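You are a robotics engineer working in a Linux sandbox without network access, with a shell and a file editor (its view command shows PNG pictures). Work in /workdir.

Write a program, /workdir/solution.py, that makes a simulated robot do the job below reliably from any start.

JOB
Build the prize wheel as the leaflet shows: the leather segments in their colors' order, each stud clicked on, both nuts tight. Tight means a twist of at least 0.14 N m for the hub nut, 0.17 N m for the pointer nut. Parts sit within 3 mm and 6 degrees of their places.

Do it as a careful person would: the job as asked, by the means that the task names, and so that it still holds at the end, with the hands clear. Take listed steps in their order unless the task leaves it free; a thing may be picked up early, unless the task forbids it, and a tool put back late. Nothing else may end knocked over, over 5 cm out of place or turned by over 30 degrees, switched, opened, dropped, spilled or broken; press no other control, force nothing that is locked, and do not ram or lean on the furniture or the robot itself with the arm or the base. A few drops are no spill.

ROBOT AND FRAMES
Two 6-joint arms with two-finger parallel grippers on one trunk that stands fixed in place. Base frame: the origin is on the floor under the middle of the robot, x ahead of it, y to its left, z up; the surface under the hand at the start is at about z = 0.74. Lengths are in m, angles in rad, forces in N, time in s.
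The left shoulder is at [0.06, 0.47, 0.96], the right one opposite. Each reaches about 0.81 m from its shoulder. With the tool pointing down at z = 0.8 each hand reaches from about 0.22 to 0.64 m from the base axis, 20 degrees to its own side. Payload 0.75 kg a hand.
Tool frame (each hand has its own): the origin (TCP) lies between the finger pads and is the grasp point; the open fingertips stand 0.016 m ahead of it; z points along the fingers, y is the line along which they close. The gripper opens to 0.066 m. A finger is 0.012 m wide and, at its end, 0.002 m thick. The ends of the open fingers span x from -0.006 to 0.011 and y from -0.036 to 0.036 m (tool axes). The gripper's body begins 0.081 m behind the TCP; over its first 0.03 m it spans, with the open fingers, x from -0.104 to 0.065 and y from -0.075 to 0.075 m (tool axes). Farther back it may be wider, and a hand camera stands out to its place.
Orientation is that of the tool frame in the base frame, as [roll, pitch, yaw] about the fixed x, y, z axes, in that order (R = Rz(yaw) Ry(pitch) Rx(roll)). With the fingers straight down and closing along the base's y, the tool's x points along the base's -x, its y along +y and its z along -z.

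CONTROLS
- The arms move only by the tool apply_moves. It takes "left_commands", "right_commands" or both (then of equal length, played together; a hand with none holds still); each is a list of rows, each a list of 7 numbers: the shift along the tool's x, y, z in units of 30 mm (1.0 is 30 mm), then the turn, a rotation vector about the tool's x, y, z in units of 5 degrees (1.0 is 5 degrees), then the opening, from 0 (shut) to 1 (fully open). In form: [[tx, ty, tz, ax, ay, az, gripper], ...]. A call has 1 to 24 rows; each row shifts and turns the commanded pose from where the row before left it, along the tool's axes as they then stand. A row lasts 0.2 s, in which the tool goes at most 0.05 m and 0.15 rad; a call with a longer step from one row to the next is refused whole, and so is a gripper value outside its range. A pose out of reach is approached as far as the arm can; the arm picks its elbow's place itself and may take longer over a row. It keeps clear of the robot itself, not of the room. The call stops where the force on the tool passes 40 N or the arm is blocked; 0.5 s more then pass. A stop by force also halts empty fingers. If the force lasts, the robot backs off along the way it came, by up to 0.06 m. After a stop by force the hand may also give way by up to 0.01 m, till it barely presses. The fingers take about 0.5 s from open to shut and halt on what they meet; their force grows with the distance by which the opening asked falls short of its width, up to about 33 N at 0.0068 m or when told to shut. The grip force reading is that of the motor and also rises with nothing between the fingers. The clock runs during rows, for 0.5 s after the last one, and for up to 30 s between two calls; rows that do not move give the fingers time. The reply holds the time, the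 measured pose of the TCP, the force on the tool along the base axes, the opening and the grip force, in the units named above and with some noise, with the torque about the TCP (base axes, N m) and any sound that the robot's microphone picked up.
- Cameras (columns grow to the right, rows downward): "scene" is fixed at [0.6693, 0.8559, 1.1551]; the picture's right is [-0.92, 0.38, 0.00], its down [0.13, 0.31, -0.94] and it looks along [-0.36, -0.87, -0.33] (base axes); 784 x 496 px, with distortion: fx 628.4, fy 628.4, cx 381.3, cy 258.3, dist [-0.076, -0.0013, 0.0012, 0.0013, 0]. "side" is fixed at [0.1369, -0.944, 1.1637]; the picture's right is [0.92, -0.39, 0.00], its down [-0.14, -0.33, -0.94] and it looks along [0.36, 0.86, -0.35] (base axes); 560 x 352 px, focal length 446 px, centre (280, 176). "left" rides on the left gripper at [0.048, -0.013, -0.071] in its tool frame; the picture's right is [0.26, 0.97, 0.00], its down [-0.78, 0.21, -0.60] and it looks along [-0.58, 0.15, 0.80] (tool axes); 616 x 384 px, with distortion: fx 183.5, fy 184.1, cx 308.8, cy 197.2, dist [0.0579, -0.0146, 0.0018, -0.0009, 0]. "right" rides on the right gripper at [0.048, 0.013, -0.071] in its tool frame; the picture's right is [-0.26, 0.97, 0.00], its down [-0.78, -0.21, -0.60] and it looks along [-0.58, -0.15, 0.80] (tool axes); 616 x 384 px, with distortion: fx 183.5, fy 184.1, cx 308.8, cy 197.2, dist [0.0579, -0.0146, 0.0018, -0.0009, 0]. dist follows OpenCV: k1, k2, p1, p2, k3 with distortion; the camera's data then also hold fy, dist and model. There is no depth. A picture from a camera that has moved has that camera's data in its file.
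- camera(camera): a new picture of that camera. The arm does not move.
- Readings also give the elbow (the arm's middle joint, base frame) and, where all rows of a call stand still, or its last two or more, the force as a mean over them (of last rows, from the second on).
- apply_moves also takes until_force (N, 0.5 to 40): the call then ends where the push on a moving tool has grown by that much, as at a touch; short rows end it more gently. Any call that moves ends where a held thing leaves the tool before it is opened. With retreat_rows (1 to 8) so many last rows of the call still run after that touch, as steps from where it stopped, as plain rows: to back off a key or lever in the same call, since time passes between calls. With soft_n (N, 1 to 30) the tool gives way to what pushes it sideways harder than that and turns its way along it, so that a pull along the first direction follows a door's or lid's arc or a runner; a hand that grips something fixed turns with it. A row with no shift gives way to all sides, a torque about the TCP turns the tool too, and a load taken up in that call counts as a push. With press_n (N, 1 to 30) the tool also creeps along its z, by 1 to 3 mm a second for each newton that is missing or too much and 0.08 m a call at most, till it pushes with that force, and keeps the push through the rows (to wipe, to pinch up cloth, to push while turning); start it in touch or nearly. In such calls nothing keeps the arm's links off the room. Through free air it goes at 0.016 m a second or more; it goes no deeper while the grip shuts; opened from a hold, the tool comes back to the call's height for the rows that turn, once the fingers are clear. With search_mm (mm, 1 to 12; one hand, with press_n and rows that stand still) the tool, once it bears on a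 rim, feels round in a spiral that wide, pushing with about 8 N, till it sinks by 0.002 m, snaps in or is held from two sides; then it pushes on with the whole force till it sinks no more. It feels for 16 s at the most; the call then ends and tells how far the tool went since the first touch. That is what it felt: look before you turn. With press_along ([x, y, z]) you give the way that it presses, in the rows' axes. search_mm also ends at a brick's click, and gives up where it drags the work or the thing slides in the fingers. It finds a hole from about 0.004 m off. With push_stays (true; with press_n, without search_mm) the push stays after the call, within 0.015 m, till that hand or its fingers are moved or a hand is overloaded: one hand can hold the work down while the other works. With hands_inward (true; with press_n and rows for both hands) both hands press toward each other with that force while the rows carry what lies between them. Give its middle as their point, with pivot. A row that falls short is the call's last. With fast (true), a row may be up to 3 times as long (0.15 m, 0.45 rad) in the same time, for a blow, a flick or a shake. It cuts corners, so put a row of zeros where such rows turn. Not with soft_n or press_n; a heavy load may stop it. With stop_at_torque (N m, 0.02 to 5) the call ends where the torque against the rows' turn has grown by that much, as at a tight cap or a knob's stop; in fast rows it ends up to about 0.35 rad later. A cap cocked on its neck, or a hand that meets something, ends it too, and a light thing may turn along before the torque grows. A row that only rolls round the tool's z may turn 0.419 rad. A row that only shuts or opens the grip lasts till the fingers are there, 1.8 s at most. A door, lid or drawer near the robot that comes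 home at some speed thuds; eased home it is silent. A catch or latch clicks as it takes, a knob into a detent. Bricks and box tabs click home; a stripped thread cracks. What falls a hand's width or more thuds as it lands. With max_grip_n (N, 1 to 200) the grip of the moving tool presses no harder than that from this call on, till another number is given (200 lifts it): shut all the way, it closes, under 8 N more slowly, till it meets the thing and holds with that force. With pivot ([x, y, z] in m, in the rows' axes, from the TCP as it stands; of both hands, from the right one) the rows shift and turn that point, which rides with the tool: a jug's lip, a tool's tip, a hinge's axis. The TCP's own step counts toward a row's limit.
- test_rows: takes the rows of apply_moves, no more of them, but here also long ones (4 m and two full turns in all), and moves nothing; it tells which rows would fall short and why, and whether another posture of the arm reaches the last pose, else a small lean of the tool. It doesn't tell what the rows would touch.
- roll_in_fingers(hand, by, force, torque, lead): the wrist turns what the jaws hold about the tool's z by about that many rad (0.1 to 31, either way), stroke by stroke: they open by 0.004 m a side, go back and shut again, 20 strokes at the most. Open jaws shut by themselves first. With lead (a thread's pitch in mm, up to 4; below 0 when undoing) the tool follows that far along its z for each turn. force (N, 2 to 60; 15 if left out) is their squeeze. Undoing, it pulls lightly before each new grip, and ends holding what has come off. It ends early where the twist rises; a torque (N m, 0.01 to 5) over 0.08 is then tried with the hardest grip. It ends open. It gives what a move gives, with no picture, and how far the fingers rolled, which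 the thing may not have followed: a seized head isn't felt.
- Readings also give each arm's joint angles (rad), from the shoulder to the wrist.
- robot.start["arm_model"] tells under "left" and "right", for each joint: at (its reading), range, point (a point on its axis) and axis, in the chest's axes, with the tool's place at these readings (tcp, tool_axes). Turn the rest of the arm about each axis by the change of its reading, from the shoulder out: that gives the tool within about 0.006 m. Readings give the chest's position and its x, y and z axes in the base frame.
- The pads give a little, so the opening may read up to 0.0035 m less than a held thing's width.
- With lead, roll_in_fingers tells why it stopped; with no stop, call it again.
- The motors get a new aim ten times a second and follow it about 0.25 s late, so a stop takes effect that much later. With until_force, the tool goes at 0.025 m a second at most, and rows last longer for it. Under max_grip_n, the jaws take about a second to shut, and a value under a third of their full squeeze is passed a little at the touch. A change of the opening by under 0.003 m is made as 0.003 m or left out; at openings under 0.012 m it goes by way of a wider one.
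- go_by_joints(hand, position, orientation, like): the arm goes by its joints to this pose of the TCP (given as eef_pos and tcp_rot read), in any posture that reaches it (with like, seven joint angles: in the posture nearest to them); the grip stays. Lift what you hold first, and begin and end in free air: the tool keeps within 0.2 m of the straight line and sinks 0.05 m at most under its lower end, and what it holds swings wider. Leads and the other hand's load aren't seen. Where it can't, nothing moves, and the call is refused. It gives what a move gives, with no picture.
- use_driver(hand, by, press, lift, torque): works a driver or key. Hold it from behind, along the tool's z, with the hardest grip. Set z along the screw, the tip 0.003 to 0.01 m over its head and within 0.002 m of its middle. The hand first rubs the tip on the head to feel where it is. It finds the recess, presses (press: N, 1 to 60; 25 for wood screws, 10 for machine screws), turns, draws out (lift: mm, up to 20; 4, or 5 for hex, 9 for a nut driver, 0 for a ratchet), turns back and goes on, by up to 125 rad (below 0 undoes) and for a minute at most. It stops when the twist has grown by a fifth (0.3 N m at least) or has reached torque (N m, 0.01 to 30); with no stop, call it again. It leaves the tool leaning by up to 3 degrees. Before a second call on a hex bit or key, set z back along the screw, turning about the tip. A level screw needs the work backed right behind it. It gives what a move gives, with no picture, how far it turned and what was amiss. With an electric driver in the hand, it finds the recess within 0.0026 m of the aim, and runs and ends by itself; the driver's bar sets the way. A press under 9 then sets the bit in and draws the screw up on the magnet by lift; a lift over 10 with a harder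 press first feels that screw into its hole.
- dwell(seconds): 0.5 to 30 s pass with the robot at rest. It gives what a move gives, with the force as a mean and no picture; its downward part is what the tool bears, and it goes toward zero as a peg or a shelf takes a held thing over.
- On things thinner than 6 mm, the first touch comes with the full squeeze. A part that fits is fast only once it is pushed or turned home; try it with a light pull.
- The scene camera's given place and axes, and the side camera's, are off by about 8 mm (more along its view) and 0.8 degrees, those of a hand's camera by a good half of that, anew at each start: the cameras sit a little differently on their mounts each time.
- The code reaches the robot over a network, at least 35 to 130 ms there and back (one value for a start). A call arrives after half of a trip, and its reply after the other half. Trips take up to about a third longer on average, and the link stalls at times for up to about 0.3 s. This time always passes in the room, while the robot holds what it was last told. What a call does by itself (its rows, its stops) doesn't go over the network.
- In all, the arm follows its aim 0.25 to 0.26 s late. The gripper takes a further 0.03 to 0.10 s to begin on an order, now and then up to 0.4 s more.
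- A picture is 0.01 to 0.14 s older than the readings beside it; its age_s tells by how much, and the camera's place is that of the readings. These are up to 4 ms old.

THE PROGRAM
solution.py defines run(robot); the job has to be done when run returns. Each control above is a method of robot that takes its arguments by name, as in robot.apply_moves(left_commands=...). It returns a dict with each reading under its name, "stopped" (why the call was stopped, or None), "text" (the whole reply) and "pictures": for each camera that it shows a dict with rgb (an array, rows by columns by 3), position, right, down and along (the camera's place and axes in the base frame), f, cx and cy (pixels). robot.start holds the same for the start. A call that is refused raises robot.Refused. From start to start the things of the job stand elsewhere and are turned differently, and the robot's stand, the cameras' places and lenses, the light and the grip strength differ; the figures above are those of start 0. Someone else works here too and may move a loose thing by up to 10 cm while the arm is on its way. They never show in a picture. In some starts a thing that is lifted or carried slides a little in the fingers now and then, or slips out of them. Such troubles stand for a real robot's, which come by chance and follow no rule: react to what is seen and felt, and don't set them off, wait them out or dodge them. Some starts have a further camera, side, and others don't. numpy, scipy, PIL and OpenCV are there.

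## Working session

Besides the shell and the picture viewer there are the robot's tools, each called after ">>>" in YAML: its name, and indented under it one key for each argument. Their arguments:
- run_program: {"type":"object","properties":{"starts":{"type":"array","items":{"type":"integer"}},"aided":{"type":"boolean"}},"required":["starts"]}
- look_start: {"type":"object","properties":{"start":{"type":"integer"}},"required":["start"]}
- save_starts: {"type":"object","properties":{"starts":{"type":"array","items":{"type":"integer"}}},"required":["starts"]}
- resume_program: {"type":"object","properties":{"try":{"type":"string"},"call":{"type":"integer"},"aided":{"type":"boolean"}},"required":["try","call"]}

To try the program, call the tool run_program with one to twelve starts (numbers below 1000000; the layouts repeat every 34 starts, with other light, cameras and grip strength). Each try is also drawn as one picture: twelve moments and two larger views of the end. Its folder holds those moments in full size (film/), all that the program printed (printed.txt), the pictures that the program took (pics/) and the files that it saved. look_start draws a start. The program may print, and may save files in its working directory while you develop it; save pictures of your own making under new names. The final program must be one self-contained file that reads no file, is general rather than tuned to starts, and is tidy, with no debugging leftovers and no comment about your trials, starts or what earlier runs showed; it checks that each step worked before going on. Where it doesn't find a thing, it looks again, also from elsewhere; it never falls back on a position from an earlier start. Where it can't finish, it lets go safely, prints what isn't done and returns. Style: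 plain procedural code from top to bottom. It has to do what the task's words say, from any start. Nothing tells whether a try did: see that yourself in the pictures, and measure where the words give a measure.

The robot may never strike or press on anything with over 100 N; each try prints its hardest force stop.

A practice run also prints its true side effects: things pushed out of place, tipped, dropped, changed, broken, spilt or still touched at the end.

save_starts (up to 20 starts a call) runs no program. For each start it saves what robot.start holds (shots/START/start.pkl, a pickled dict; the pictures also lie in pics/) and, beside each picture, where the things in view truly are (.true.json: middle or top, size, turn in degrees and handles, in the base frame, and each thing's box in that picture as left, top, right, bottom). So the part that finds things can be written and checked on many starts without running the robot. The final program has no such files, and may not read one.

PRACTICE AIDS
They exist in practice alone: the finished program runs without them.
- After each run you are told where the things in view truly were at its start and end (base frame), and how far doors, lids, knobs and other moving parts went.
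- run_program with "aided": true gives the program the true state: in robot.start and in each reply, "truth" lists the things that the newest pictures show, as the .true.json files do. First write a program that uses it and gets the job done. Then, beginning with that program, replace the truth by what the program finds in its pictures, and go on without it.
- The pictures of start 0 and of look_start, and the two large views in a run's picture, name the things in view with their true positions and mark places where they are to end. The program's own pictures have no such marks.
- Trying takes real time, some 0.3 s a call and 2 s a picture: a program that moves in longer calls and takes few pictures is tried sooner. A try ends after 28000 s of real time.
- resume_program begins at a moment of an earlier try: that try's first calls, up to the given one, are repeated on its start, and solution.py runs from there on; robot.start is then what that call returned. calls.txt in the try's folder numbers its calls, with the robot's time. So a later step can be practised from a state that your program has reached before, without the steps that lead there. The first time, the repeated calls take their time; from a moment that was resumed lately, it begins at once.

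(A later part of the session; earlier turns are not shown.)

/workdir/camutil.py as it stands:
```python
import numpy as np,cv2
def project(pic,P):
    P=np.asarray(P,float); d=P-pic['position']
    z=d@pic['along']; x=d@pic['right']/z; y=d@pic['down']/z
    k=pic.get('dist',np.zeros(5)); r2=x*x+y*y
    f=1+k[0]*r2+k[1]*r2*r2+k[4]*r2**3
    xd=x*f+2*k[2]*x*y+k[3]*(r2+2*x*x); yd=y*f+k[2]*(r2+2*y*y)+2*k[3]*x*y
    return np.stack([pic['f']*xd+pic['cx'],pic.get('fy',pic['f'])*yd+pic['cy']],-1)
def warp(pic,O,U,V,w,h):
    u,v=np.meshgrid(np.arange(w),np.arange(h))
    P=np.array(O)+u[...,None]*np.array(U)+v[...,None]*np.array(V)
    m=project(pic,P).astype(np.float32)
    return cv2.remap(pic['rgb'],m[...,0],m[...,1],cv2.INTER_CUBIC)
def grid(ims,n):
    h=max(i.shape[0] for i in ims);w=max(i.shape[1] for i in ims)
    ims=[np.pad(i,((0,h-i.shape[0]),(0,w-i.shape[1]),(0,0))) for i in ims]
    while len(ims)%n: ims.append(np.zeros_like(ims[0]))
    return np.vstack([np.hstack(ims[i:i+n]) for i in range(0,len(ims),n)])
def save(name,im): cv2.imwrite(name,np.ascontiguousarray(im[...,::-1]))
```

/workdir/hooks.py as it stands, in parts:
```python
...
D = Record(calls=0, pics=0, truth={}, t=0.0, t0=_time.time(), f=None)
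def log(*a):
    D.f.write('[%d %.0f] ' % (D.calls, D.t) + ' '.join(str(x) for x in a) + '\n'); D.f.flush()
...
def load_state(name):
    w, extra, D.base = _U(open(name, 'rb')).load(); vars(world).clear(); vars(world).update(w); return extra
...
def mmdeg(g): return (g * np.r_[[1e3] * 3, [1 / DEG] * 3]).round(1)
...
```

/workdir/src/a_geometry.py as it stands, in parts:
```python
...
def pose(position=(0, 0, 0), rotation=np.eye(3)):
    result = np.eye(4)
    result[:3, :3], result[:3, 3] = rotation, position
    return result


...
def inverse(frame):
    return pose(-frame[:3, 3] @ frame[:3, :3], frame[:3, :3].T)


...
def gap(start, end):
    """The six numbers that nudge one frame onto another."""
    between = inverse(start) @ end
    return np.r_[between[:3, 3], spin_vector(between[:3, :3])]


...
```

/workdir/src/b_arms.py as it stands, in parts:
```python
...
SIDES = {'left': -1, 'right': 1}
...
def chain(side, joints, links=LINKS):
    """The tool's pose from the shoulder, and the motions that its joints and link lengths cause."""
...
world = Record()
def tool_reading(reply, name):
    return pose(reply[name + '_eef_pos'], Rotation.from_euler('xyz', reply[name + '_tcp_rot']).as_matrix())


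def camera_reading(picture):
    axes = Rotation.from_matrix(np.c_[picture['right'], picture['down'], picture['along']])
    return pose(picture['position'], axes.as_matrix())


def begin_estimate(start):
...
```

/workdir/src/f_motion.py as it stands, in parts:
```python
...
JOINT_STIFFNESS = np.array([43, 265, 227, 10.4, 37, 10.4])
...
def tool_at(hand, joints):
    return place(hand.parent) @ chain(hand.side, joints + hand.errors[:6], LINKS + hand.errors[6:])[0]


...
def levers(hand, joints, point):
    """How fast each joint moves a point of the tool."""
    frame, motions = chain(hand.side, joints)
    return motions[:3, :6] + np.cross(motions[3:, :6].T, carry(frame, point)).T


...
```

```bash
cd /workdir && cat > t34.py <<'EOF'
import pickle,numpy as np
np.set_printoptions(precision=2,suppress=True,linewidth=200)
out=pickle.load(open('dr.pkl','rb'))
K=np.array([43, 265, 227, 10.4, 37, 10.4])
for key in [(208,'right'),(211,'right'),(213,'right'),(205,'left')]:
    o=out[key];dq=o['q1']-o['q0'];dc=o['c1']-o['c0']
    m=(o['n']<=3)&(o['z']>0.835)&(abs(dq).max(1)<0.1)
    print(key,m.sum())
    lag=(dc-dq)[m]*1e3
    print(np.corrcoef(lag.T)); print('std',lag.std(0))
o=out[213,'right'];dq=o['q1']-o['q0'];dc=o['c1']-o['c0']
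for i in np.nonzero((o['call']>=40)&(o['call']<=110))[0]:
    print(o['call'][i],o['n'][i],'dc',(dc[i]*1e3).round(0),'lag',((dc-dq)[i]*1e3).round(1),o['F'][i])
EOF
python3 t34.py
```

```text
(208, 'right') 307
[[ 1.    0.1  -0.04 -0.28  0.08  0.28]
 [ 0.1   1.   -0.1   0.08  0.33  0.09]
 [-0.04 -0.1   1.    0.24 -0.52  0.01]
 [-0.28  0.08  0.24  1.   -0.09 -0.31]
 [ 0.08  0.33 -0.52 -0.09  1.    0.09]
 [ 0.28  0.09  0.01 -0.31  0.09  1.  ]]
std [ 5.29 18.45 12.47  4.63  6.39  7.36]
(211, 'right') 350
[[ 1.   -0.08 -0.05 -0.08  0.07  0.13]
 [-0.08  1.    0.24 -0.1   0.18 -0.05]
 [-0.05  0.24  1.   -0.13 -0.44  0.03]
 [-0.08 -0.1  -0.13  1.    0.1  -0.28]
 [ 0.07  0.18 -0.44  0.1   1.   -0.07]
 [ 0.13 -0.05  0.03 -0.28 -0.07  1.  ]]
std [ 4.66 17.59 11.22  3.81  5.66  6.35]
(213, 'right') 431
[[ 1.    0.06 -0.06 -0.14  0.07  0.15]
 [ 0.06  1.    0.16 -0.09  0.1  -0.02]
 [-0.06  0.16  1.    0.06 -0.42 -0.14]
 [-0.14 -0.09  0.06  1.   -0.1  -0.58]
 [ 0.07  0.1  -0.42 -0.1   1.    0.13]
 [ 0.15 -0.02 -0.14 -0.58  0.13  1.  ]]
std [ 6.4  14.1   9.35  5.67  6.06  8.19]
(205, 'left') 133
[[ 1.   -0.13  0.03 -0.25  0.    0.23]
 [-0.13  1.   -0.33  0.17  0.36 -0.17]
 [ 0.03 -0.33  1.    0.07 -0.62 -0.  ]
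 [-0.25  0.17  0.07  1.    0.08 -0.57]
 [ 0.    0.36 -0.62  0.08  1.   -0.08]
 [ 0.23 -0.17 -0.   -0.57 -0.08  1.  ]]
std [ 4.66 19.43 12.32  4.31  7.11  5.67]
40 1 dc [  3. -25.   0.  -2.  -2.  10.] lag [  3.6 -25.   -0.1  -4.5  -1.5  11.4] [ 6.9   3.6  -4.   -0.04  0.12 -0.06]
41 2 dc [ -1.  60.   8.  13. -43.   1.] lag [-1.8 22.4  3.7  8.  -1.2 -5.1] [ 0.3   0.4   3.   -0.11  0.03  0.02]
43 8 dc [ 135. -105.  188.   87.  -50.   80.] lag [25.9 -9.8  6.2 18.8  8.2  1.3] [13.7   6.1  -1.9  -0.46 -0.12  0.1 ]
44 1 dc [-31.   1. -15. -20.  -5.  -5.] lag [-31.2   2.  -16.1 -19.2  -3.5  -2.3] [-2.1  -1.2  -5.1  -0.22 -0.37 -0.14]
45 1 dc [ 0. -1.  1. -1. -2. -2.] lag [ 0.7 -1.9  2.9 -0.9 -4.7 -2.1] [-2.2  -1.8  -3.2  -0.22 -0.33 -0.13]
47 3 dc [ -6. -90. -35.  -6. 104.  11.] lag [ -6.9 -12.4  -4.7  -1.2  -3.6   8.3] [ 0.3  -0.6  -5.6   0.1  -0.04  0.12]
48 7 dc [  41. -215.   42.  -67.  166. -189.] lag [ 10.2   6.1  12.9   4.9   1.  -20. ] [ 7.3   7.7  -1.5   0.1  -0.03 -0.18]
50 7 dc [ -12.  188.  -16.   11. -153.  -86.] lag [-12.3  18.5   1.    2.6  -6.3   9.8] [-0.3   1.3   3.4  -0.13  0.03 -0.08]
52 2 dc [ -1.  66.  31. -11. -99.  19.] lag [-2.3  3.6 -1.8 -3.6  2.2  8.6] [ 0.2   0.7   3.4  -0.03  0.12  0.1 ]
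54 1 dc [ 11.  12. -18.  -1.  -4. -10.] lag [  9.8   0.5 -12.5   0.9  -1.5 -12.3] [-4.   -6.9   2.2  -0.06  0.1  -0.07]
55 2 dc [ -1.  38.  30.   9. -53.  10.] lag [-0.7 -4.4 18.9  1.3 -7.   8.8] [ 1.2   0.2   2.6  -0.1   0.03  0.15]
57 5 dc [143. -38.  55. 113.  -6.  76.] lag [ 34.5 -10.9  -1.   17.7  15.5   4.9] [ 7.6  -2.3   4.1  -0.05 -0.68  0.29]
58 1 dc [-40.   3.  -8. -22. -11.  -7.] lag [-43.8   2.8  -7.3 -21.6 -13.8 -10.7] [-3.7  -3.2  -0.7  -0.17 -0.28 -0.1 ]
59 1 dc [ 4.  0. -1.  0.  3.  3.] lag [ 4.1  0.4 -0.6  0.1  2.9  3.4] [-2.   -3.4   0.3  -0.06 -0.31 -0.09]
61 3 dc [  0. -94. -34. -11. 111.  17.] lag [  0.5 -14.7  -3.6  -1.7   0.4   2.2] [ 0.4   0.2  -6.1   0.14 -0.04  0.08]
62 7 dc [  45. -214.   21.  -88.  192.  -19.] lag [  4.8   8.4   7.3   2.   -0.  -15.6] [ 5.9   9.2  -0.7  -0.1   0.1  -0.15]
64 8 dc [   50.   811. -1039.   -23.    62.   133.] lag [ -5.2   4.6  23.7   0.6 -17.2   7.3] [ 1.8   1.7   3.4  -0.1   0.07  0.09]
66 2 dc [ -9.  30.  65.  -3. -95.   3.] lag [-9.7  3.4 -9.1  4.5  7.3 -0.8] [ 1.5   0.9   3.3  -0.08  0.1   0.11]
68 3 dc [ -1.  37. -12.   7. -41.   2.] lag [ -2.2   2.9 -16.8  -2.3   0.8   1.2] [ -8.3  -13.7    2.8   -0.13   0.01   0.05]
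69 1 dc [ -3.   2.  17.   3.  -3. -10.] lag [-2.5 -3.9 22.   2.7 -4.3 -8.8] [-1.4  -1.3   4.   -0.06 -0.05 -0.12]
70 1 dc [-2. -0. -0.  0.  7. -1.] lag [-2.   1.7 -4.2  0.6 10.8 -0.9] [ 4.1  10.4   4.7  -0.17 -0.07 -0.01]
72 2 dc [ -4. -77. -26.   3.  60.  -1.] lag [ -4.5 -33.8  -8.6  -0.3  -5.1   0.1] [ 1.4   3.2  -6.7   0.04 -0.06 -0.12]
74 8 dc [ -56. -766. 1099.   19. -274.  -50.] lag [-1.1 41.   8.   5.7  3.4 -6.1] [-1.5   0.6   3.2  -0.11  0.05  0.01]
76 2 dc [ 14.  52.  14.   5. -51.  -9.] lag [12.7 -0.5  3.  -5.  -5.9  1. ] [ 0.8   1.7   3.5  -0.1   0.03 -0.09]
78 1 dc [  2.  15.  10.  -8. -26.  -3.] lag [-4.  -0.1  3.8  6.  -4.3 -5.3] [ 1.9   0.    4.   -0.07  0.12 -0.02]
79 1 dc [  3.   1. -17.  -4.   9.  10.] lag [  2.   -3.6 -12.4  -4.2   6.8   9. ] [ 0.2  -2.4   0.2  -0.08  0.06  0.12]
80 1 dc [  1. -22.  17.   0.   1.   0.] lag [ -1.7 -18.1  10.1   0.2   0.1  -4.2] [ 6.    7.7  -4.    0.08 -0.05  0.07]
81 1 dc [ -0.   0. -18.  -0.   0.   2.] lag [ -2.6   1.2 -12.9   6.9  -0.9  -5.7] [ 0.   -1.7  -5.5   0.1  -0.05  0.08]
82 4 dc [-16.  41.  34.  18. -50. -20.] lag [-11.6  23.1  10.    0.7   1.9  -8.6] [-0.5   1.8   3.5  -0.13  0.02 -0.09]
83 1 dc [-0.  6.  4. -8.  7. -0.] lag [ 2.9  0.9  4.8 -9.1  8.9 12.8] [-0.4   0.7   2.4  -0.06 -0.01 -0.1 ]
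84 13 dc [ 11.  -0. -16.  -0.   0.   9.] lag [11.5 -6.2 -9.5 -2.9 -8.   6.9] [-2.9  -6.1   0.9   0.1  -0.11 -0.03]
85 8 dc [ -12.  131.   52.    2. -175.   -2.] lag [-11.    5.2  10.7  -0.8  -0.7  -1.4] [ 1.5   1.8   5.4  -0.03 -0.02  0.04]
86 1 dc [  4. -13.  -7.  12.  -5. -10.] lag [  4.2 -13.8  -7.   11.8  -3.6 -10.6] [-0.6  -1.5   1.5   0.08 -0.1   0.02]
88 3 dc [   1. -104.  -30.   -5.  117.    8.] lag [  0.5 -10.4  -8.8  -3.2   4.6   4. ] [-1.   -1.1  -4.9   0.11 -0.1   0.04]
90 10 dc [-1154.  -735.   290.    -5.   605.  -216.] lag [-5.3 11.  -3.3 -2.4 -1.9 -5.4] [ 0.5   2.2  -4.5   0.02 -0.05 -0.1 ]
```

```bash
cd /workdir && head -5 runs/028_start205/calls.txt | cut -c1-300; cat runs/028_start205/pics/004_left.json; cat > t35.py <<'EOF'
from dev import *
for f in sorted(glob.glob('shots/*/start.pkl'))[:10]:
    s=pickle.load(open(f,'rb'));begin_estimate(s)
    for n,h in world.hands.items():
        j=np.array(s[n+'_joint angles']);print(f,n,j,((h.joints-np.delete(j,2))*1e3).round(1),mmdeg(gap(np.eye(4),h.mount)))
print(s.keys()); print(s['text'])
EOF
python3 t35.py
```

```text
1 3.3 s apply_moves
2 5.1 s apply_moves
3 5.2 s camera
4 7.4 s apply_moves
5 7.5 s camera
{"position": [0.2381, 0.0514, 1.0271], "right": [0.0058, 1.0, 0.0028], "down": [0.8013, -0.0063, 0.5983], "along": [0.5983, -0.0012, -0.8013], "f": 183.5, "cx": 308.8, "cy": 197.2, "fy": 184.1, "dist": [0.0579, -0.0146, 0.0018, -0.0009, 0], "model": "radial", "age_s": 0.038}shots/0/start.pkl left [0.944 0.475 0.    1.216 0.002 1.477 0.939] [-0.  -0.4 -0.1 -0.6 -0.6  1.1] [ 47.9 -13.  -70.4 -31.1 -23.9  72.4]
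shots/0/start.pkl right [1.042 0.147 0.    1.337 0.002 1.679 1.037] [ 1.1  0.7 -0.3 -3.3  0.1  2.3] [ 48.   12.3 -71.4 -25.6 -33.2 100.8]
shots/1/start.pkl left [0.955 0.529 0.    1.127 0.    1.511 0.951] [-0.4 -0.5  0.4 -0.5 -0.5  1.9] [ 48.1 -12.3 -70.7 -31.1 -24.   72.5]
shots/1/start.pkl right [ 0.876  0.119  0.     1.321 -0.002  1.724  0.869] [-0.6 -0.3  0.3 -0.2 -1.3  1.4] [ 48.   13.  -71.3 -25.6 -33.3 100.8]
shots/10/start.pkl left [0.775 0.398 0.    1.333 0.002 1.429 0.771] [ 0.9 -1.6  3.4 -1.2 -1.4  1.1] [ 48.1 -13.2 -70.4 -31.2 -23.9  72.4]
shots/10/start.pkl right [ 0.686  0.04   0.     1.449 -0.002  1.672  0.681] [-0.1  0.4  0.2 -0.5 -0.   1. ] [ 48.6  12.6 -71.5 -25.7 -33.3 100.8]
shots/11/start.pkl left [1.056 0.295 0.    1.183 0.002 1.686 1.052] [-0.1 -0.1  0.1 -3.  -0.4  2.1] [ 48.1 -12.3 -70.4 -31.1 -23.9  72.4]
shots/11/start.pkl right [0.885 0.169 0.    1.351 0.    1.642 0.878] [ 0.6  0.7 -0.3 -2.   0.4  1.8] [ 47.8  12.9 -71.3 -25.7 -33.2 100.8]
shots/12/start.pkl left [0.705 0.134 0.    1.595 0.    1.435 0.703] [ 1.  -1.5  1.   0.9 -3.1  1.2] [ 46.3 -12.4 -68.8 -31.2 -23.8  72.4]
shots/12/start.pkl right [0.944 0.459 0.    1.126 0.    1.578 0.937] [ 0.5 -0.1  0.7 -0.7 -0.8  1.8] [ 47.7  12.6 -71.5 -25.7 -33.3 100.8]
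shots/13/start.pkl left [0.942 0.464 0.    1.059 0.002 1.642 0.935] [-0.   0.3  1.7 -0.7 -0.1  1.3] [ 48.5 -13.  -70.5 -31.3 -24.   72.4]
shots/13/start.pkl right [ 0.677 -0.005  0.     1.552  0.     1.613  0.672] [-0.6  0.3  0.1 -0.3 -0.7  0.7] [ 48.5  12.8 -71.6 -25.7 -33.4 100.8]
shots/14/start.pkl left [0.977 0.63  0.    0.838 0.    1.698 0.97 ] [-0.3 -1.3  3.5  0.5 -2.6  1. ] [ 46.3 -13.1 -68.7 -31.1 -24.1  72.4]
shots/14/start.pkl right [0.693 0.07  0.    1.473 0.002 1.621 0.689] [ 0.1  0.5 -1.  -0.9 -0.8  2.5] [ 48.4  12.4 -71.4 -25.6 -33.4 100.8]
shots/15/start.pkl left [1.052 0.271 0.    1.206 0.002 1.686 1.049] [ 0.3 -0.4  1.4 -1.3  0.5  1.7] [ 47.5 -12.4 -70.4 -31.1 -24.1  72.4]
shots/15/start.pkl right [0.621 0.141 0.    1.562 0.    1.459 0.616] [ 0.9  0.6 -0.3 -1.  -0.4  2.3] [ 47.8  12.7 -71.6 -25.7 -33.3 100.8]
shots/16/start.pkl left [0.916 0.344 0.    1.346 0.    1.477 0.911] [-0.5 -0.9  0.8 -0.3 -2.   0.8] [ 47.9 -13.5 -70.5 -31.3 -24.   72.5]
shots/16/start.pkl right [0.874 0.112 0.    1.401 0.    1.649 0.871] [-0.4 -1.   1.2 -0.9 -0.9 -1.1] [ 48.2  12.8 -71.2 -25.7 -33.4 100.9]
shots/17/start.pkl left [0.908 0.307 0.    1.279 0.    1.578 0.904] [ 0.2  1.2 -0.5  0.1 -0.6  0.5] [ 48.5 -12.3 -70.5 -31.1 -24.   72.4]
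shots/17/start.pkl right [1.047 0.218 0.    1.246 0.002 1.7   1.044] [ 1.1  1.3 -1.2 -1.5  0.5  0.4] [ 47.9  12.9 -71.4 -25.7 -33.4 100.7]
dict_keys(['stopped', 'text', 'time', 'left_eef_pos', 'left_tcp_rot', 'left_ft_force', 'left_wrist_torque', 'left_grip_width', 'left_grasp_force', 'left_joint angles', 'left_elbow', 'right_eef_pos', 'right_tcp_rot', 'right_ft_force', 'right_wrist_torque', 'right_grip_width', 'right_grasp_force', 'right_joint angles', 'right_elbow', 'chest position', 'chest axes', 'pictures', 'arm_model'])
time: 0.0
left_eef_pos: [0.3326, 0.1206, 1.0234]
left_tcp_rot: [3.124, -0.014, 3.138]
left_ft_force: [-0.3, -0.4, 0.8]
left_wrist_torque: [-0.03, 0.05, 0.0]
left_grip_width: 0.066
left_grasp_force: 0.0
left_joint angles: [0.908, 0.307, 0.0, 1.279, 0.0, 1.578, 0.904]
left_elbow: [0.1511, 0.354, 1.228]
right_eef_pos: [0.2681, -0.1086, 1.0722]
right_tcp_rot: [-3.122, -0.012, -3.138]
right_ft_force: [0.1, -0.1, -1.0]
right_wrist_torque: [0.02, -0.05, -0.02]
right_grip_width: 0.066
right_grasp_force: 0.1
right_joint angles: [1.047, 0.218, 0.0, 1.246, 0.002, 1.7, 1.044]
right_elbow: [0.122, -0.3632, 1.2398]
chest position: [-0.0002, 0.0001, 0.96]
chest axes: [[1.0, 0.0, 0.0], [0.0, 1.0, 0.0], [0.0, 0.0, 1.0]]
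```

```bash
cd /workdir && cat > t36.py <<'EOF'
from dev import *
D.robot=None
s=213
dr={d[0]:d for d in pickle.load(open(f'runs/028_start{s}/drives.pkl','rb'))}
E=[];P=[]
for f in sorted(glob.glob(f'runs/028_start{s}/snap*.pkl'))[14:140]:
    hn,pic,truth=load_state(f);h=world.hands[hn]
    d=dr.get(D.base-1)
    if d and d[1]==hn:
        E.append(h.joints-d[6]);P.append((tool_at(h,h.joints)-tool_at(h,d[6]))[:3,3])
E=np.array(E)*1e3;P=np.array(P)*1e3
print(len(E),'mean',E.mean(0),'std',E.std(0),'pos',P.mean(0),P.std(0));print(np.corrcoef(E.T).round(2))
EOF
python3 t36.py
cat > t37.py <<'EOF'
from dev import *
D.robot=None
load_state('runs/028_start205/st_end.pkl')
out=pickle.load(open('dr.pkl','rb'))
o=out[213,'right'];h=world.hands['right']
K=JOINT_STIFFNESS
def tau(q,F):
    fr,m=chain(h.side,q);m=m[:,:6]
    return F[:3]@levers(h,q,np.zeros(3))+F[3:]@m[3:]
T=np.array([tau(q,F) for q,F in zip(o['q1'],o['F'])])
aim=o['q1']-T/K   # implied aim
for i in np.nonzero((o['call']>=60)&(o['call']<=100))[0]:
    print(o['call'][i],o['n'][i],'dc',((o['c1']-o['c0'])[i]*1e3).round(0),'d implied aim - dc',((aim[i]-aim[i-1]-(o['c1']-o['c0'])[i])*1e3).round(1),'tau/K',(-T[i]/K*1e3).round(1))
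EOF
python3 t37.py
```

```text
126 mean [-0.761 -0.304  0.913 -0.067 -0.916 -0.902] std [1.366 1.543 2.242 1.803 2.415 2.65 ] pos [ 0.3   -0.097 -0.073] [0.302 0.423 0.438]
[[ 1.   -0.25  0.32 -0.79 -0.47  0.89]
 [-0.25  1.   -0.76  0.15  0.26 -0.18]
 [ 0.32 -0.76  1.   -0.24 -0.69  0.28]
 [-0.79  0.15 -0.24  1.    0.32 -0.88]
 [-0.47  0.26 -0.69  0.32  1.   -0.38]
 [ 0.89 -0.18  0.28 -0.88 -0.38  1.  ]]
61 3 dc [  0. -94. -34. -11. 111.  17.] d implied aim - dc [-2.9  7.6  3.9 -7.8 23.3 14.7] tau/K [ 0.4 -8.7 -5.1 13.7  6.4  9.1]
62 7 dc [  45. -214.   21.  -88.  192.  -19.] d implied aim - dc [  1.    0.3  12.  -25.3  49.   -8.4] tau/K [  6.2   0.1  14.2  -9.6  55.4 -14.9]
64 8 dc [   50.   811. -1039.   -23.    62.   133.] d implied aim - dc [  5.6   4.1 -31.3  23.6 -24.4  13. ] tau/K [ 8.7  8.5  7.  12.7 12.4  8.1]
66 2 dc [ -9.  30.  65.  -3. -95.   3.] d implied aim - dc [  9.8  -4.    8.9  -3.4 -12.8   0.2] tau/K [ 9.9  8.1  6.  12.8  7.9  9.5]
68 3 dc [ -1.  37. -12.   7. -41.   2.] d implied aim - dc [-19.8 -15.5  -6.  -13.1 -95.2  -6.4] tau/K [-10.8  -5.4 -17.   -2.7 -85.7   5.4]
69 1 dc [ -3.   2.  17.   3.  -3. -10.] d implied aim - dc [ 7.6 17.  -1.8 -8.1 83.3 -6.9] tau/K [ -5.7   7.8   3.2  -8.1  -6.7 -10.2]
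70 1 dc [-2. -0. -0.  0.  7. -1.] d implied aim - dc [-12.1   8.9  21.3  -7.4  56.   12.4] tau/K [-19.8  18.3  20.3 -14.9  60.1   1.2]
72 2 dc [ -4. -77. -26.   3.  60.  -1.] d implied aim - dc [ 16.7   2.3 -16.3  14.6 -36.3 -12.1] tau/K [ -1.8 -13.   -5.1  -3.5  14.4 -10.7]
74 8 dc [ -56. -766. 1099.   19. -274.  -50.] d implied aim - dc [-13.4 -24.7   1.1 -23.6 -21.   14.9] tau/K [-15.1   4.3   3.1 -22.9  -2.4   0.8]
76 2 dc [ 14.  52.  14.   5. -51.  -9.] d implied aim - dc [  0.4   2.9   0.2  19.9  18.6 -13.6] tau/K [ 0.1  5.6  6.8 -9.1  9.9 -8.6]
78 1 dc [  2.  15.  10.  -8. -26.  -3.] d implied aim - dc [18.3  1.  -3.9 17.7 -2.1  8.8] tau/K [15.7  6.   5.9 13.9  5.3 -3.1]
79 1 dc [  3.   1. -17.  -4.   9.  10.] d implied aim - dc [ -7.   -3.2   3.1  17.1 -24.8   5.2] tau/K [ 10.6  -0.8  -3.4  26.8 -12.7  11. ]
80 1 dc [  1. -22.  17.   0.   1.   0.] d implied aim - dc [ -0.2  16.9   5.  -11.   64.4   0.1] tau/K [ 8.7 -2.  11.8 15.9 51.7  6.9]
81 1 dc [ -0.   0. -18.  -0.   0.   2.] d implied aim - dc [  0.4  -7.6  -7.3  -4.2 -59.6   6.5] tau/K [ 6.5 -8.5 -8.4 18.6 -8.7  7.7]
82 4 dc [-16.  41.  34.  18. -50. -20.] d implied aim - dc [ -5.5  -9.2   4.1 -41.2  12.9  -7.3] tau/K [-10.7   5.4   5.7 -21.9   6.1  -8.2]
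83 1 dc [-0.  6.  4. -8.  7. -0.] d implied aim - dc [  3.5  -2.6  -7.2  17.3 -12.3 -13.7] tau/K [ -4.3   3.6   3.2 -13.7   2.7  -9.1]
84 13 dc [ 11.  -0. -16.  -0.   0.   9.] d implied aim - dc [  0.2   1.6  -3.4  31.3 -25.7   0.4] tau/K [  7.4  -1.   -9.7  14.7 -31.   -1.8]
85 8 dc [ -12.  131.   52.    2. -175.   -2.] d implied aim - dc [ 5.8  5.4  8.7 -9.  48.   7.5] tau/K [ 2.2  9.7  9.7  4.8 16.3  4.2]
86 1 dc [  4. -13.  -7.  12.  -5. -10.] d implied aim - dc [ -4.2   5.8  -3.6  -9.3 -16.6   9.2] tau/K [ 2.1  1.7 -0.9  7.4 -3.9  2.9]
88 3 dc [   1. -104.  -30.   -5.  117.    8.] d implied aim - dc [-6.2  1.   2.3  0.2 -8.5 -2.2] tau/K [-3.5 -7.7 -7.4  4.4 -7.8  4.7]
90 10 dc [-1154.  -735.   290.    -5.   605.  -216.] d implied aim - dc [ -2.   -6.5   3.3 -42.9  14.1 -12.4] tau/K [ -9.   -3.5  -5.3 -42.4   2.3  -9.4]
```

```bash
cd /workdir && ls runs | tr '\n' ' '; ls runs/00[2-6]_* | head -60; sed -n 1,40p lib0.py
```

```text
003_start0 004_start0 005_start0 006_start0 007_start0 007_start26 008_start35 008_start45 008_start51 008_start52 008_start54 008_start55 008_start57 008_start64 009_start0 010_start0 011_start0 012_start0 013_start0 014_start0 015_start0 016_start0 017_start0 017_start105 017_start35 017_start70 018_start105 018_start35 018_start70 019_start35 019_start70 020_start0 021_start1 021_start6 021_start9 022_start6 023_start6 024_start6 025_start137 025_start139 025_start140 025_start141 025_start146 025_start148 025_start153 025_start157 025_start159 025_start162 025_start166 025_start167 026_start6 027_start6 028_start204 028_start205 028_start206 028_start207 028_start208 028_start209 028_start210 028_start211 028_start212 028_start213 028_start214 028_start215 runs/003_start0:
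calls.txt
film
film.png
pics
printed.txt
solution.py

runs/004_start0:
calls.txt
film
film.png
log.pkl
pics
printed.txt
solution.py

runs/005_start0:
calls.txt
film
film.png
log.pkl
pics
printed.txt
solution.py

runs/006_start0:
calls.txt
film
film.png
log.pkl
pics
printed.txt
solution.py
import numpy as np, cv2, pickle, os
from scipy.spatial.transform import Rotation as Rot
np.set_printoptions(precision=4,suppress=True,linewidth=200)
SIDE={'left':-1,'right':1}
SHOULDER={'left':np.array([0.06,0.47,0.96]),'right':np.array([0.06,-0.47,0.96])}
UPPER=np.hypot(0.0595,0.3); KINK=np.arctan2(0.0595,0.3); FORE=0.3; HAND=0.1997
LIM=np.array([[-3.054,3.054],[-1.815,1.2217],[0.035,3.1067],[-3.054,3.054],[-1.8326,2.199],[-3.054,3.054]])
def rx(a): return Rot.from_rotvec([a,0,0]).as_matrix()
def ry(a): return Rot.from_rotvec([0,a,0]).as_matrix()
def rz(a): return Rot.from_rotvec([0,0,a]).as_matrix()
def ik(h,p,R):
    s=SIDE[h]; w=np.array(p)-HAND*R[:,2]-SHOULDER[h]
    d=np.linalg.norm(w)
    if d>=UPPER+FORE: return None
    a=np.arctan2(w[1],w[0]); r=np.hypot(w[0],w[1])
    bend=np.arccos(np.clip((d*d-UPPER**2-FORE**2)/(2*UPPER*FORE),-1,1))
    q2=np.arctan2(r,w[2])-np.arctan2(FORE*np.sin(bend),UPPER+FORE*np.cos(bend))-KINK
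    q4=bend+KINK
    W=(rz(a)@ry(q2+q4)).T@R
    q5=np.arctan2(W[1,2],W[0,2]); q6=np.arccos(np.clip(W[2,2],-1,1)); q7=np.arctan2(W[2,1],-W[2,0])
    return np.array([s*a,q2,q4,s*q5,q6,s*q7])
def fk(h,q):
    s=SIDE[h]
    A=rz(s*q[0])@ry(q[1]); e=SHOULDER[h]+A@[0.0595,0,0.3]
    A=A@ry(q[2]); w=e+A@[0,0,FORE]
    A=A@rz(s*q[3])@ry(q[4])@rz(s*q[5])
    return w+HAND*A[:,2],A
def pose(r,h):
    return np.array(r[h+'_eef_pos']), Rot.from_euler('xyz',r[h+'_tcp_rot']).as_matrix()
DOWN=np.diag([-1.,1,-1])
def tool(yaw,tilt=0,az=None):
    # yaw: heading of the tool's -x; tilt toward az
    az=yaw if az is None else az
    return Rot.from_rotvec(np.radians(tilt)*np.array([np.sin(np.radians(az)),-np.cos(np.radians(az)),0])).as_matrix()@rz(np.radians(yaw))@DOWN
def rows(p0,R0,p1,R1,g,step=0.04,astep=0.13):
    rv=Rot.from_matrix(R0.T@R1).as_rotvec()
    n=max(1,int(np.ceil(max(np.linalg.norm(p1-p0)/step,np.linalg.norm(rv)/astep))))
    out=[];R=R0
    for i in range(n):
        out.append([float(x) for x in list(R.T@(p1-p0)/n/0.03)+list(rv/n/np.radians(5))+[g]])
```

```bash
cd /workdir && cat > t38.py <<'EOF'
from dev import *
for run in ('004_start0','005_start0','006_start0','008_start35','008_start52'):
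    try: L=pickle.load(open(f'runs/{run}/log.pkl','rb'))
    except Exception as e: print(run,e);continue
    print(run,type(L),len(L),L[0].keys() if isinstance(L,list) else L.keys())
    E=[];C=[]
    for l in (L if isinstance(L,list) else []):
        r=l.get('r') or l
        if 'right_joint angles' not in r: continue
        for n,side in SIDES.items():
            T=inverse(pose([0.06,-0.47*side,0.96]))@tool_reading(r,n);F=chain(side,np.delete(r[n+'_joint angles'],2))[0]
            E.append(gap(F,T)*1e3)
            if l.get('cam')==n:
                cam=inverse(pose([0.06,-0.47*side,0.96]))@camera_reading(l['pic'])
                C.append((n,gap(np.eye(4),inverse(F)@cam)*1e3,gap(np.eye(4),inverse(T)@cam)*1e3))
    if E: print(' joints vs pose',np.mean(E,0).round(2),np.std(E,0).round(2))
    for n in SIDES:
        c=[x for x in C if x[0]==n]
        if len(c)>4: print('  ',n,len(c),'cam vs joints',np.std([x[1] for x in c],0).round(2),'cam vs pose',np.std([x[2] for x in c],0).round(2))
EOF
python3 t38.py
```

```text
004_start0 <class 'list'> 9 dict_keys(['cam', 'pic', 'r', 'truth'])
 joints vs pose [-0.14 -0.23  0.03  0.51 -0.85  0.53] [0.36 0.17 0.28 0.86 0.9  1.28]
   right 7 cam vs joints [0.52 0.25 0.37 2.07 1.58 3.15] cam vs pose [0.13 0.13 0.4  2.75 1.4  2.68]
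005_start0 <class 'list'> 25 dict_keys(['cam', 'pic', 'r', 'truth'])
 joints vs pose [-0.1   0.08  0.    0.17 -0.74 -0.46] [0.26 0.29 0.32 0.71 1.19 1.23]
   left 12 cam vs joints [0.47 0.24 0.4  1.47 1.15 1.2 ] cam vs pose [0.31 0.14 0.29 1.43 1.85 0.75]
   right 13 cam vs joints [0.52 0.33 0.81 2.99 2.09 1.44] cam vs pose [0.51 0.22 0.95 2.97 1.88 1.4 ]
006_start0 <class 'list'> 11 dict_keys(['cam', 'pic', 'r', 'truth'])
 joints vs pose [-0.18  0.11  0.13  0.03 -0.88 -0.07] [0.31 0.25 0.35 1.31 1.38 1.52]
   right 9 cam vs joints [0.49 0.35 0.58 1.1  1.19 1.18] cam vs pose [0.27 0.2  0.3  1.04 1.13 0.55]
008_start35 <class 'list'> 30 dict_keys(['cam', 'pic', 'r', 'truth', 'kind'])
 joints vs pose [-0.09  0.03  0.04  0.06 -0.43  0.01] [0.2  0.23 0.23 0.82 1.07 1.23]
   left 15 cam vs joints [0.51 0.35 0.51 1.28 0.97 1.31] cam vs pose [0.52 0.22 0.42 0.84 1.17 0.86]
   right 15 cam vs joints [0.38 0.35 0.33 1.28 1.85 1.43] cam vs pose [0.38 0.25 0.3  0.99 1.55 1.72]
008_start52 <class 'list'> 30 dict_keys(['cam', 'pic', 'r', 'truth', 'kind'])
 joints vs pose [-0.21  0.03 -0.   -0.15 -1.46 -0.17] [0.26 0.28 0.25 0.8  1.18 1.4 ]
   left 15 cam vs joints [0.51 0.45 0.28 1.25 1.23 0.95] cam vs pose [0.39 0.23 0.29 1.08 1.14 1.01]
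   right 15 cam vs joints [0.3  0.28 0.29 1.17 1.73 1.45] cam vs pose [0.32 0.15 0.24 1.1  1.22 1.14]
```

```bash
cd /workdir && grep -h "REPLY" runs/028_start*/log.txt | grep -v "stops so far" | sed 's/^\[[0-9 ]*\] *REPLY//; s/[0-9.]\+/N/g' | cut -c1-200 | sort | uniq -c | sort -rn | head -30; grep -n "left the tool" runs/0*/log.txt | cut -c1-120; grep -c "out of reach, appr" runs/028*/log.txt
```

```text
     38  apply_moves {} ['heard: snap']
     15  apply_moves {} ["left hand out of reach, approached as far as the arm can: row N (row N: the arm would meet the robot's body; short by N m and N rad)"]
      8  apply_moves {'stop_at_torque': N} ['stopped in row N (right hand): the torque grew by the amount asked; the commanded pose is now the measured one']
      2  apply_moves {} ["right hand out of reach, approached as far as the arm can: row N (row N: the arm would meet the robot's body; short by N m and N rad)"]
      1  apply_moves {} ['stopped in row N (right hand): the held thing left the tool; the commanded pose is now the measured one']
      1  apply_moves {} ['stopped in row N (left hand): the held thing left the tool; the commanded pose is now the measured one']
      1  apply_moves {} ['heard: thud']
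      1  apply_moves {'stop_at_torque': N} ['stopped in row N (right hand): the held thing left the tool; the commanded pose is now the measured one']
runs/028_start211/log.txt:1134:[1281 2154]    REPLY apply_moves {'stop_at_torque': 0.06} ['stops so far: 1, the hardest 
runs/028_start211/log.txt:1135:[1281 2154] TROUBLE the right arm was stopped: stopped in row 19 (right hand): the held t
runs/028_start212/log.txt:642:[1168 2017]    REPLY apply_moves {'stop_at_torque': 0.06} ['stopped in row 15 (right hand)
runs/028_start212/log.txt:643:[1168 2017] TROUBLE the right arm was stopped: stopped in row 15 (right hand): the held th
runs/028_start213/log.txt:526:[843 1307]    REPLY apply_moves {} ['stopped in row 2 (right hand): the held thing left th
runs/028_start213/log.txt:527:[843 1307] TROUBLE the right arm was stopped: stopped in row 2 (right hand): the held thin
runs/028_start214/log.txt:554:[914 1513]    REPLY apply_moves {} ['stopped in row 5 (left hand): the held thing left the
runs/028_start214/log.txt:555:[914 1513] TROUBLE the left arm was stopped: stopped in row 5 (left hand): the held thing 
runs/028_start204/log.txt:1
runs/028_start205/log.txt:15
runs/028_start206/log.txt:0
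runs/028_start207/log.txt:0
runs/028_start208/log.txt:0
runs/028_start209/log.txt:0
runs/028_start210/log.txt:0
runs/028_start211/log.txt:0
runs/028_start212/log.txt:0
runs/028_start213/log.txt:2
runs/028_start214/log.txt:0
runs/028_start215/log.txt:0
```

```bash
cd /workdir && grep -h "TROUBLE" runs/028_start*/log.txt | sed 's/^\[[0-9 ]*\] *//' | sort | uniq -c | sort -rn; cat runs/028_start214/printed.txt | tail -30 | cut -c1-300; grep -n -B12 -A25 "left the tool" runs/028_start214/log.txt | cut -c1-180
```

```text
      6 TROUBLE the pointer nut is not to be found
      5 TROUBLE the yellow is out of reach
      4 TROUBLE the bush is not to be found
      3 TROUBLE the yellow is not where it was
      3 TROUBLE the stud 5 cannot be set upright
      2 TROUBLE the pointer nut is not where it was
      2 TROUBLE the fingers missed the stud 6
      2 TROUBLE the cover does not find its pin
      1 TROUBLE the yellow cannot be gripped as planned
      1 TROUBLE the stud 6 was not heard to click
      1 TROUBLE the stud 5 is not to be found
      1 TROUBLE the stud 4 was not heard to click
      1 TROUBLE the stud 4 does not find its pin
      1 TROUBLE the stud 3 does not find its pin
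      1 TROUBLE the stud 2 was not heard to click
      1 TROUBLE the stud 2 cannot be gripped as planned
      1 TROUBLE the right arm was stopped: stopped in row 2 (right hand): the held thing left the tool; the commanded pose is now the measured one
      1 TROUBLE the right arm was stopped: stopped in row 2 (right hand): the force on the tool passed its limit at 40 N (the readings are from after the stop); the commanded pose is now the measured one
      1 TROUBLE the right arm was stopped: stopped in row 19 (right hand): the held thing left the tool; the commanded pose is now the measured one
      1 TROUBLE the right arm was stopped: stopped in row 15 (right hand): the held thing left the tool; the commanded pose is now the measured one
      1 TROUBLE the left arm was stopped: stopped in row 5 (left hand): the held thing left the tool; the commanded pose is now the measured one
      1 TROUBLE the left arm was stopped: stopped in row 1 (left hand): the force on the tool passed its limit at 40 N (the readings are from after the stop); the commanded pose is now the measured one
      1 TROUBLE the fingers missed the stud 5
      1 TROUBLE the fingers missed the bush
      1 TROUBLE the cover has slid in the fingers
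DONE
calls 1125 pics 243 real 3371
542-[896 1487] stir [-0.5 -0.4 61.1 -1.3 -0.4  0.4] [-8.   0.3  2.5]
543-[897 1490] lower [-0.7 -0.1 -0.9 -0.4  0.1  0. ] [0.1 1.5 6.4]
544-[901 1493] look plin+84 disc+61 blue+73 crea+84 red+76 gree?90 blac?88 yell?94 cove+89 post+81
545-[901 1493] LEFT post [ 0.2  0.  -1.1  0.3  0.1 -0. ] T:[-6. -2.  1.] y-89 t0 z[0.772, 0.832]
546-[901 1493] STATE post call 901
547-[901 1493] PLAN arrow None
548-[901 1493] RELAY arrow left 20 2.6821371642781426 [0.348 0.011 0.752]
549-[904 1503] look arro+78 mat+100
550-[906 1504] look arro+74
551-[910 1508] grasp arrow [-0.8  0.1  0.8  0.4  0.3 -0.3]
552-[913 1510] look arro+69
553-[913 1510] held 0.0228 [-1.1  0.3  1.   0.7  0.8 -0. ]
554:[914 1513]    REPLY apply_moves {} ['stopped in row 5 (left hand): the held thing left the tool; the commanded pose is now the measured one']
555:[914 1513] TROUBLE the left arm was stopped: stopped in row 5 (left hand): the held thing left the tool; the commanded pose is now the measured one
556-[917 1517] look mat+98
557-[919 1523] look mat+96
558-[919 1523] not found arrow 0
559-[922 1531] look mat+99
560-[924 1536] look mat+97
561-[926 1541] look mat+100
562-[929 1550] look mat+99
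563-[932 1556] look mat+100
564-[932 1556] located arrow [0.587 0.184 0.757] lean 0 T:[-2. -4.  0.] y0 t0 z[0.752, 0.762]
565-[932 1556] PLAN arrow None
566-[932 1556] RELAY arrow left 15 2.808562542720065 [0.348 0.011 0.752]
567-[935 1564] look arro+84 mat+97
568-[937 1565] look arro+80
569-[940 1568] grasp arrow [ 0.7 -0.6  0.5 -0.  -0.1  0.3]
570-[943 1570] look arro+73
571-[943 1570] held 0.0228 [ 0.4  0.1  1.2 -0.2  1.3  0.8]
572-[945 1575] look arro+73 mat+84
573-[947 1577] put down [-1.   1.2 -1.1  0.  -0.2 -0.3]
574-[951 1580] look arro+79
575-[951 1580] PLAN arrow ('right', 0, 0, np.float64(0.33))
576-[955 1592] look arro+88 mat+96
577-[957 1594] look arro+83
578-[961 1598] grasp arrow [ 1.   0.1 -0.6 -0.4 -0.   0.2]
579-[964 1600] look arro+79
580-[964 1600] held 0.0228 [-0.4 -0.1 -1.5  1.1  1.1 -0.4]
```

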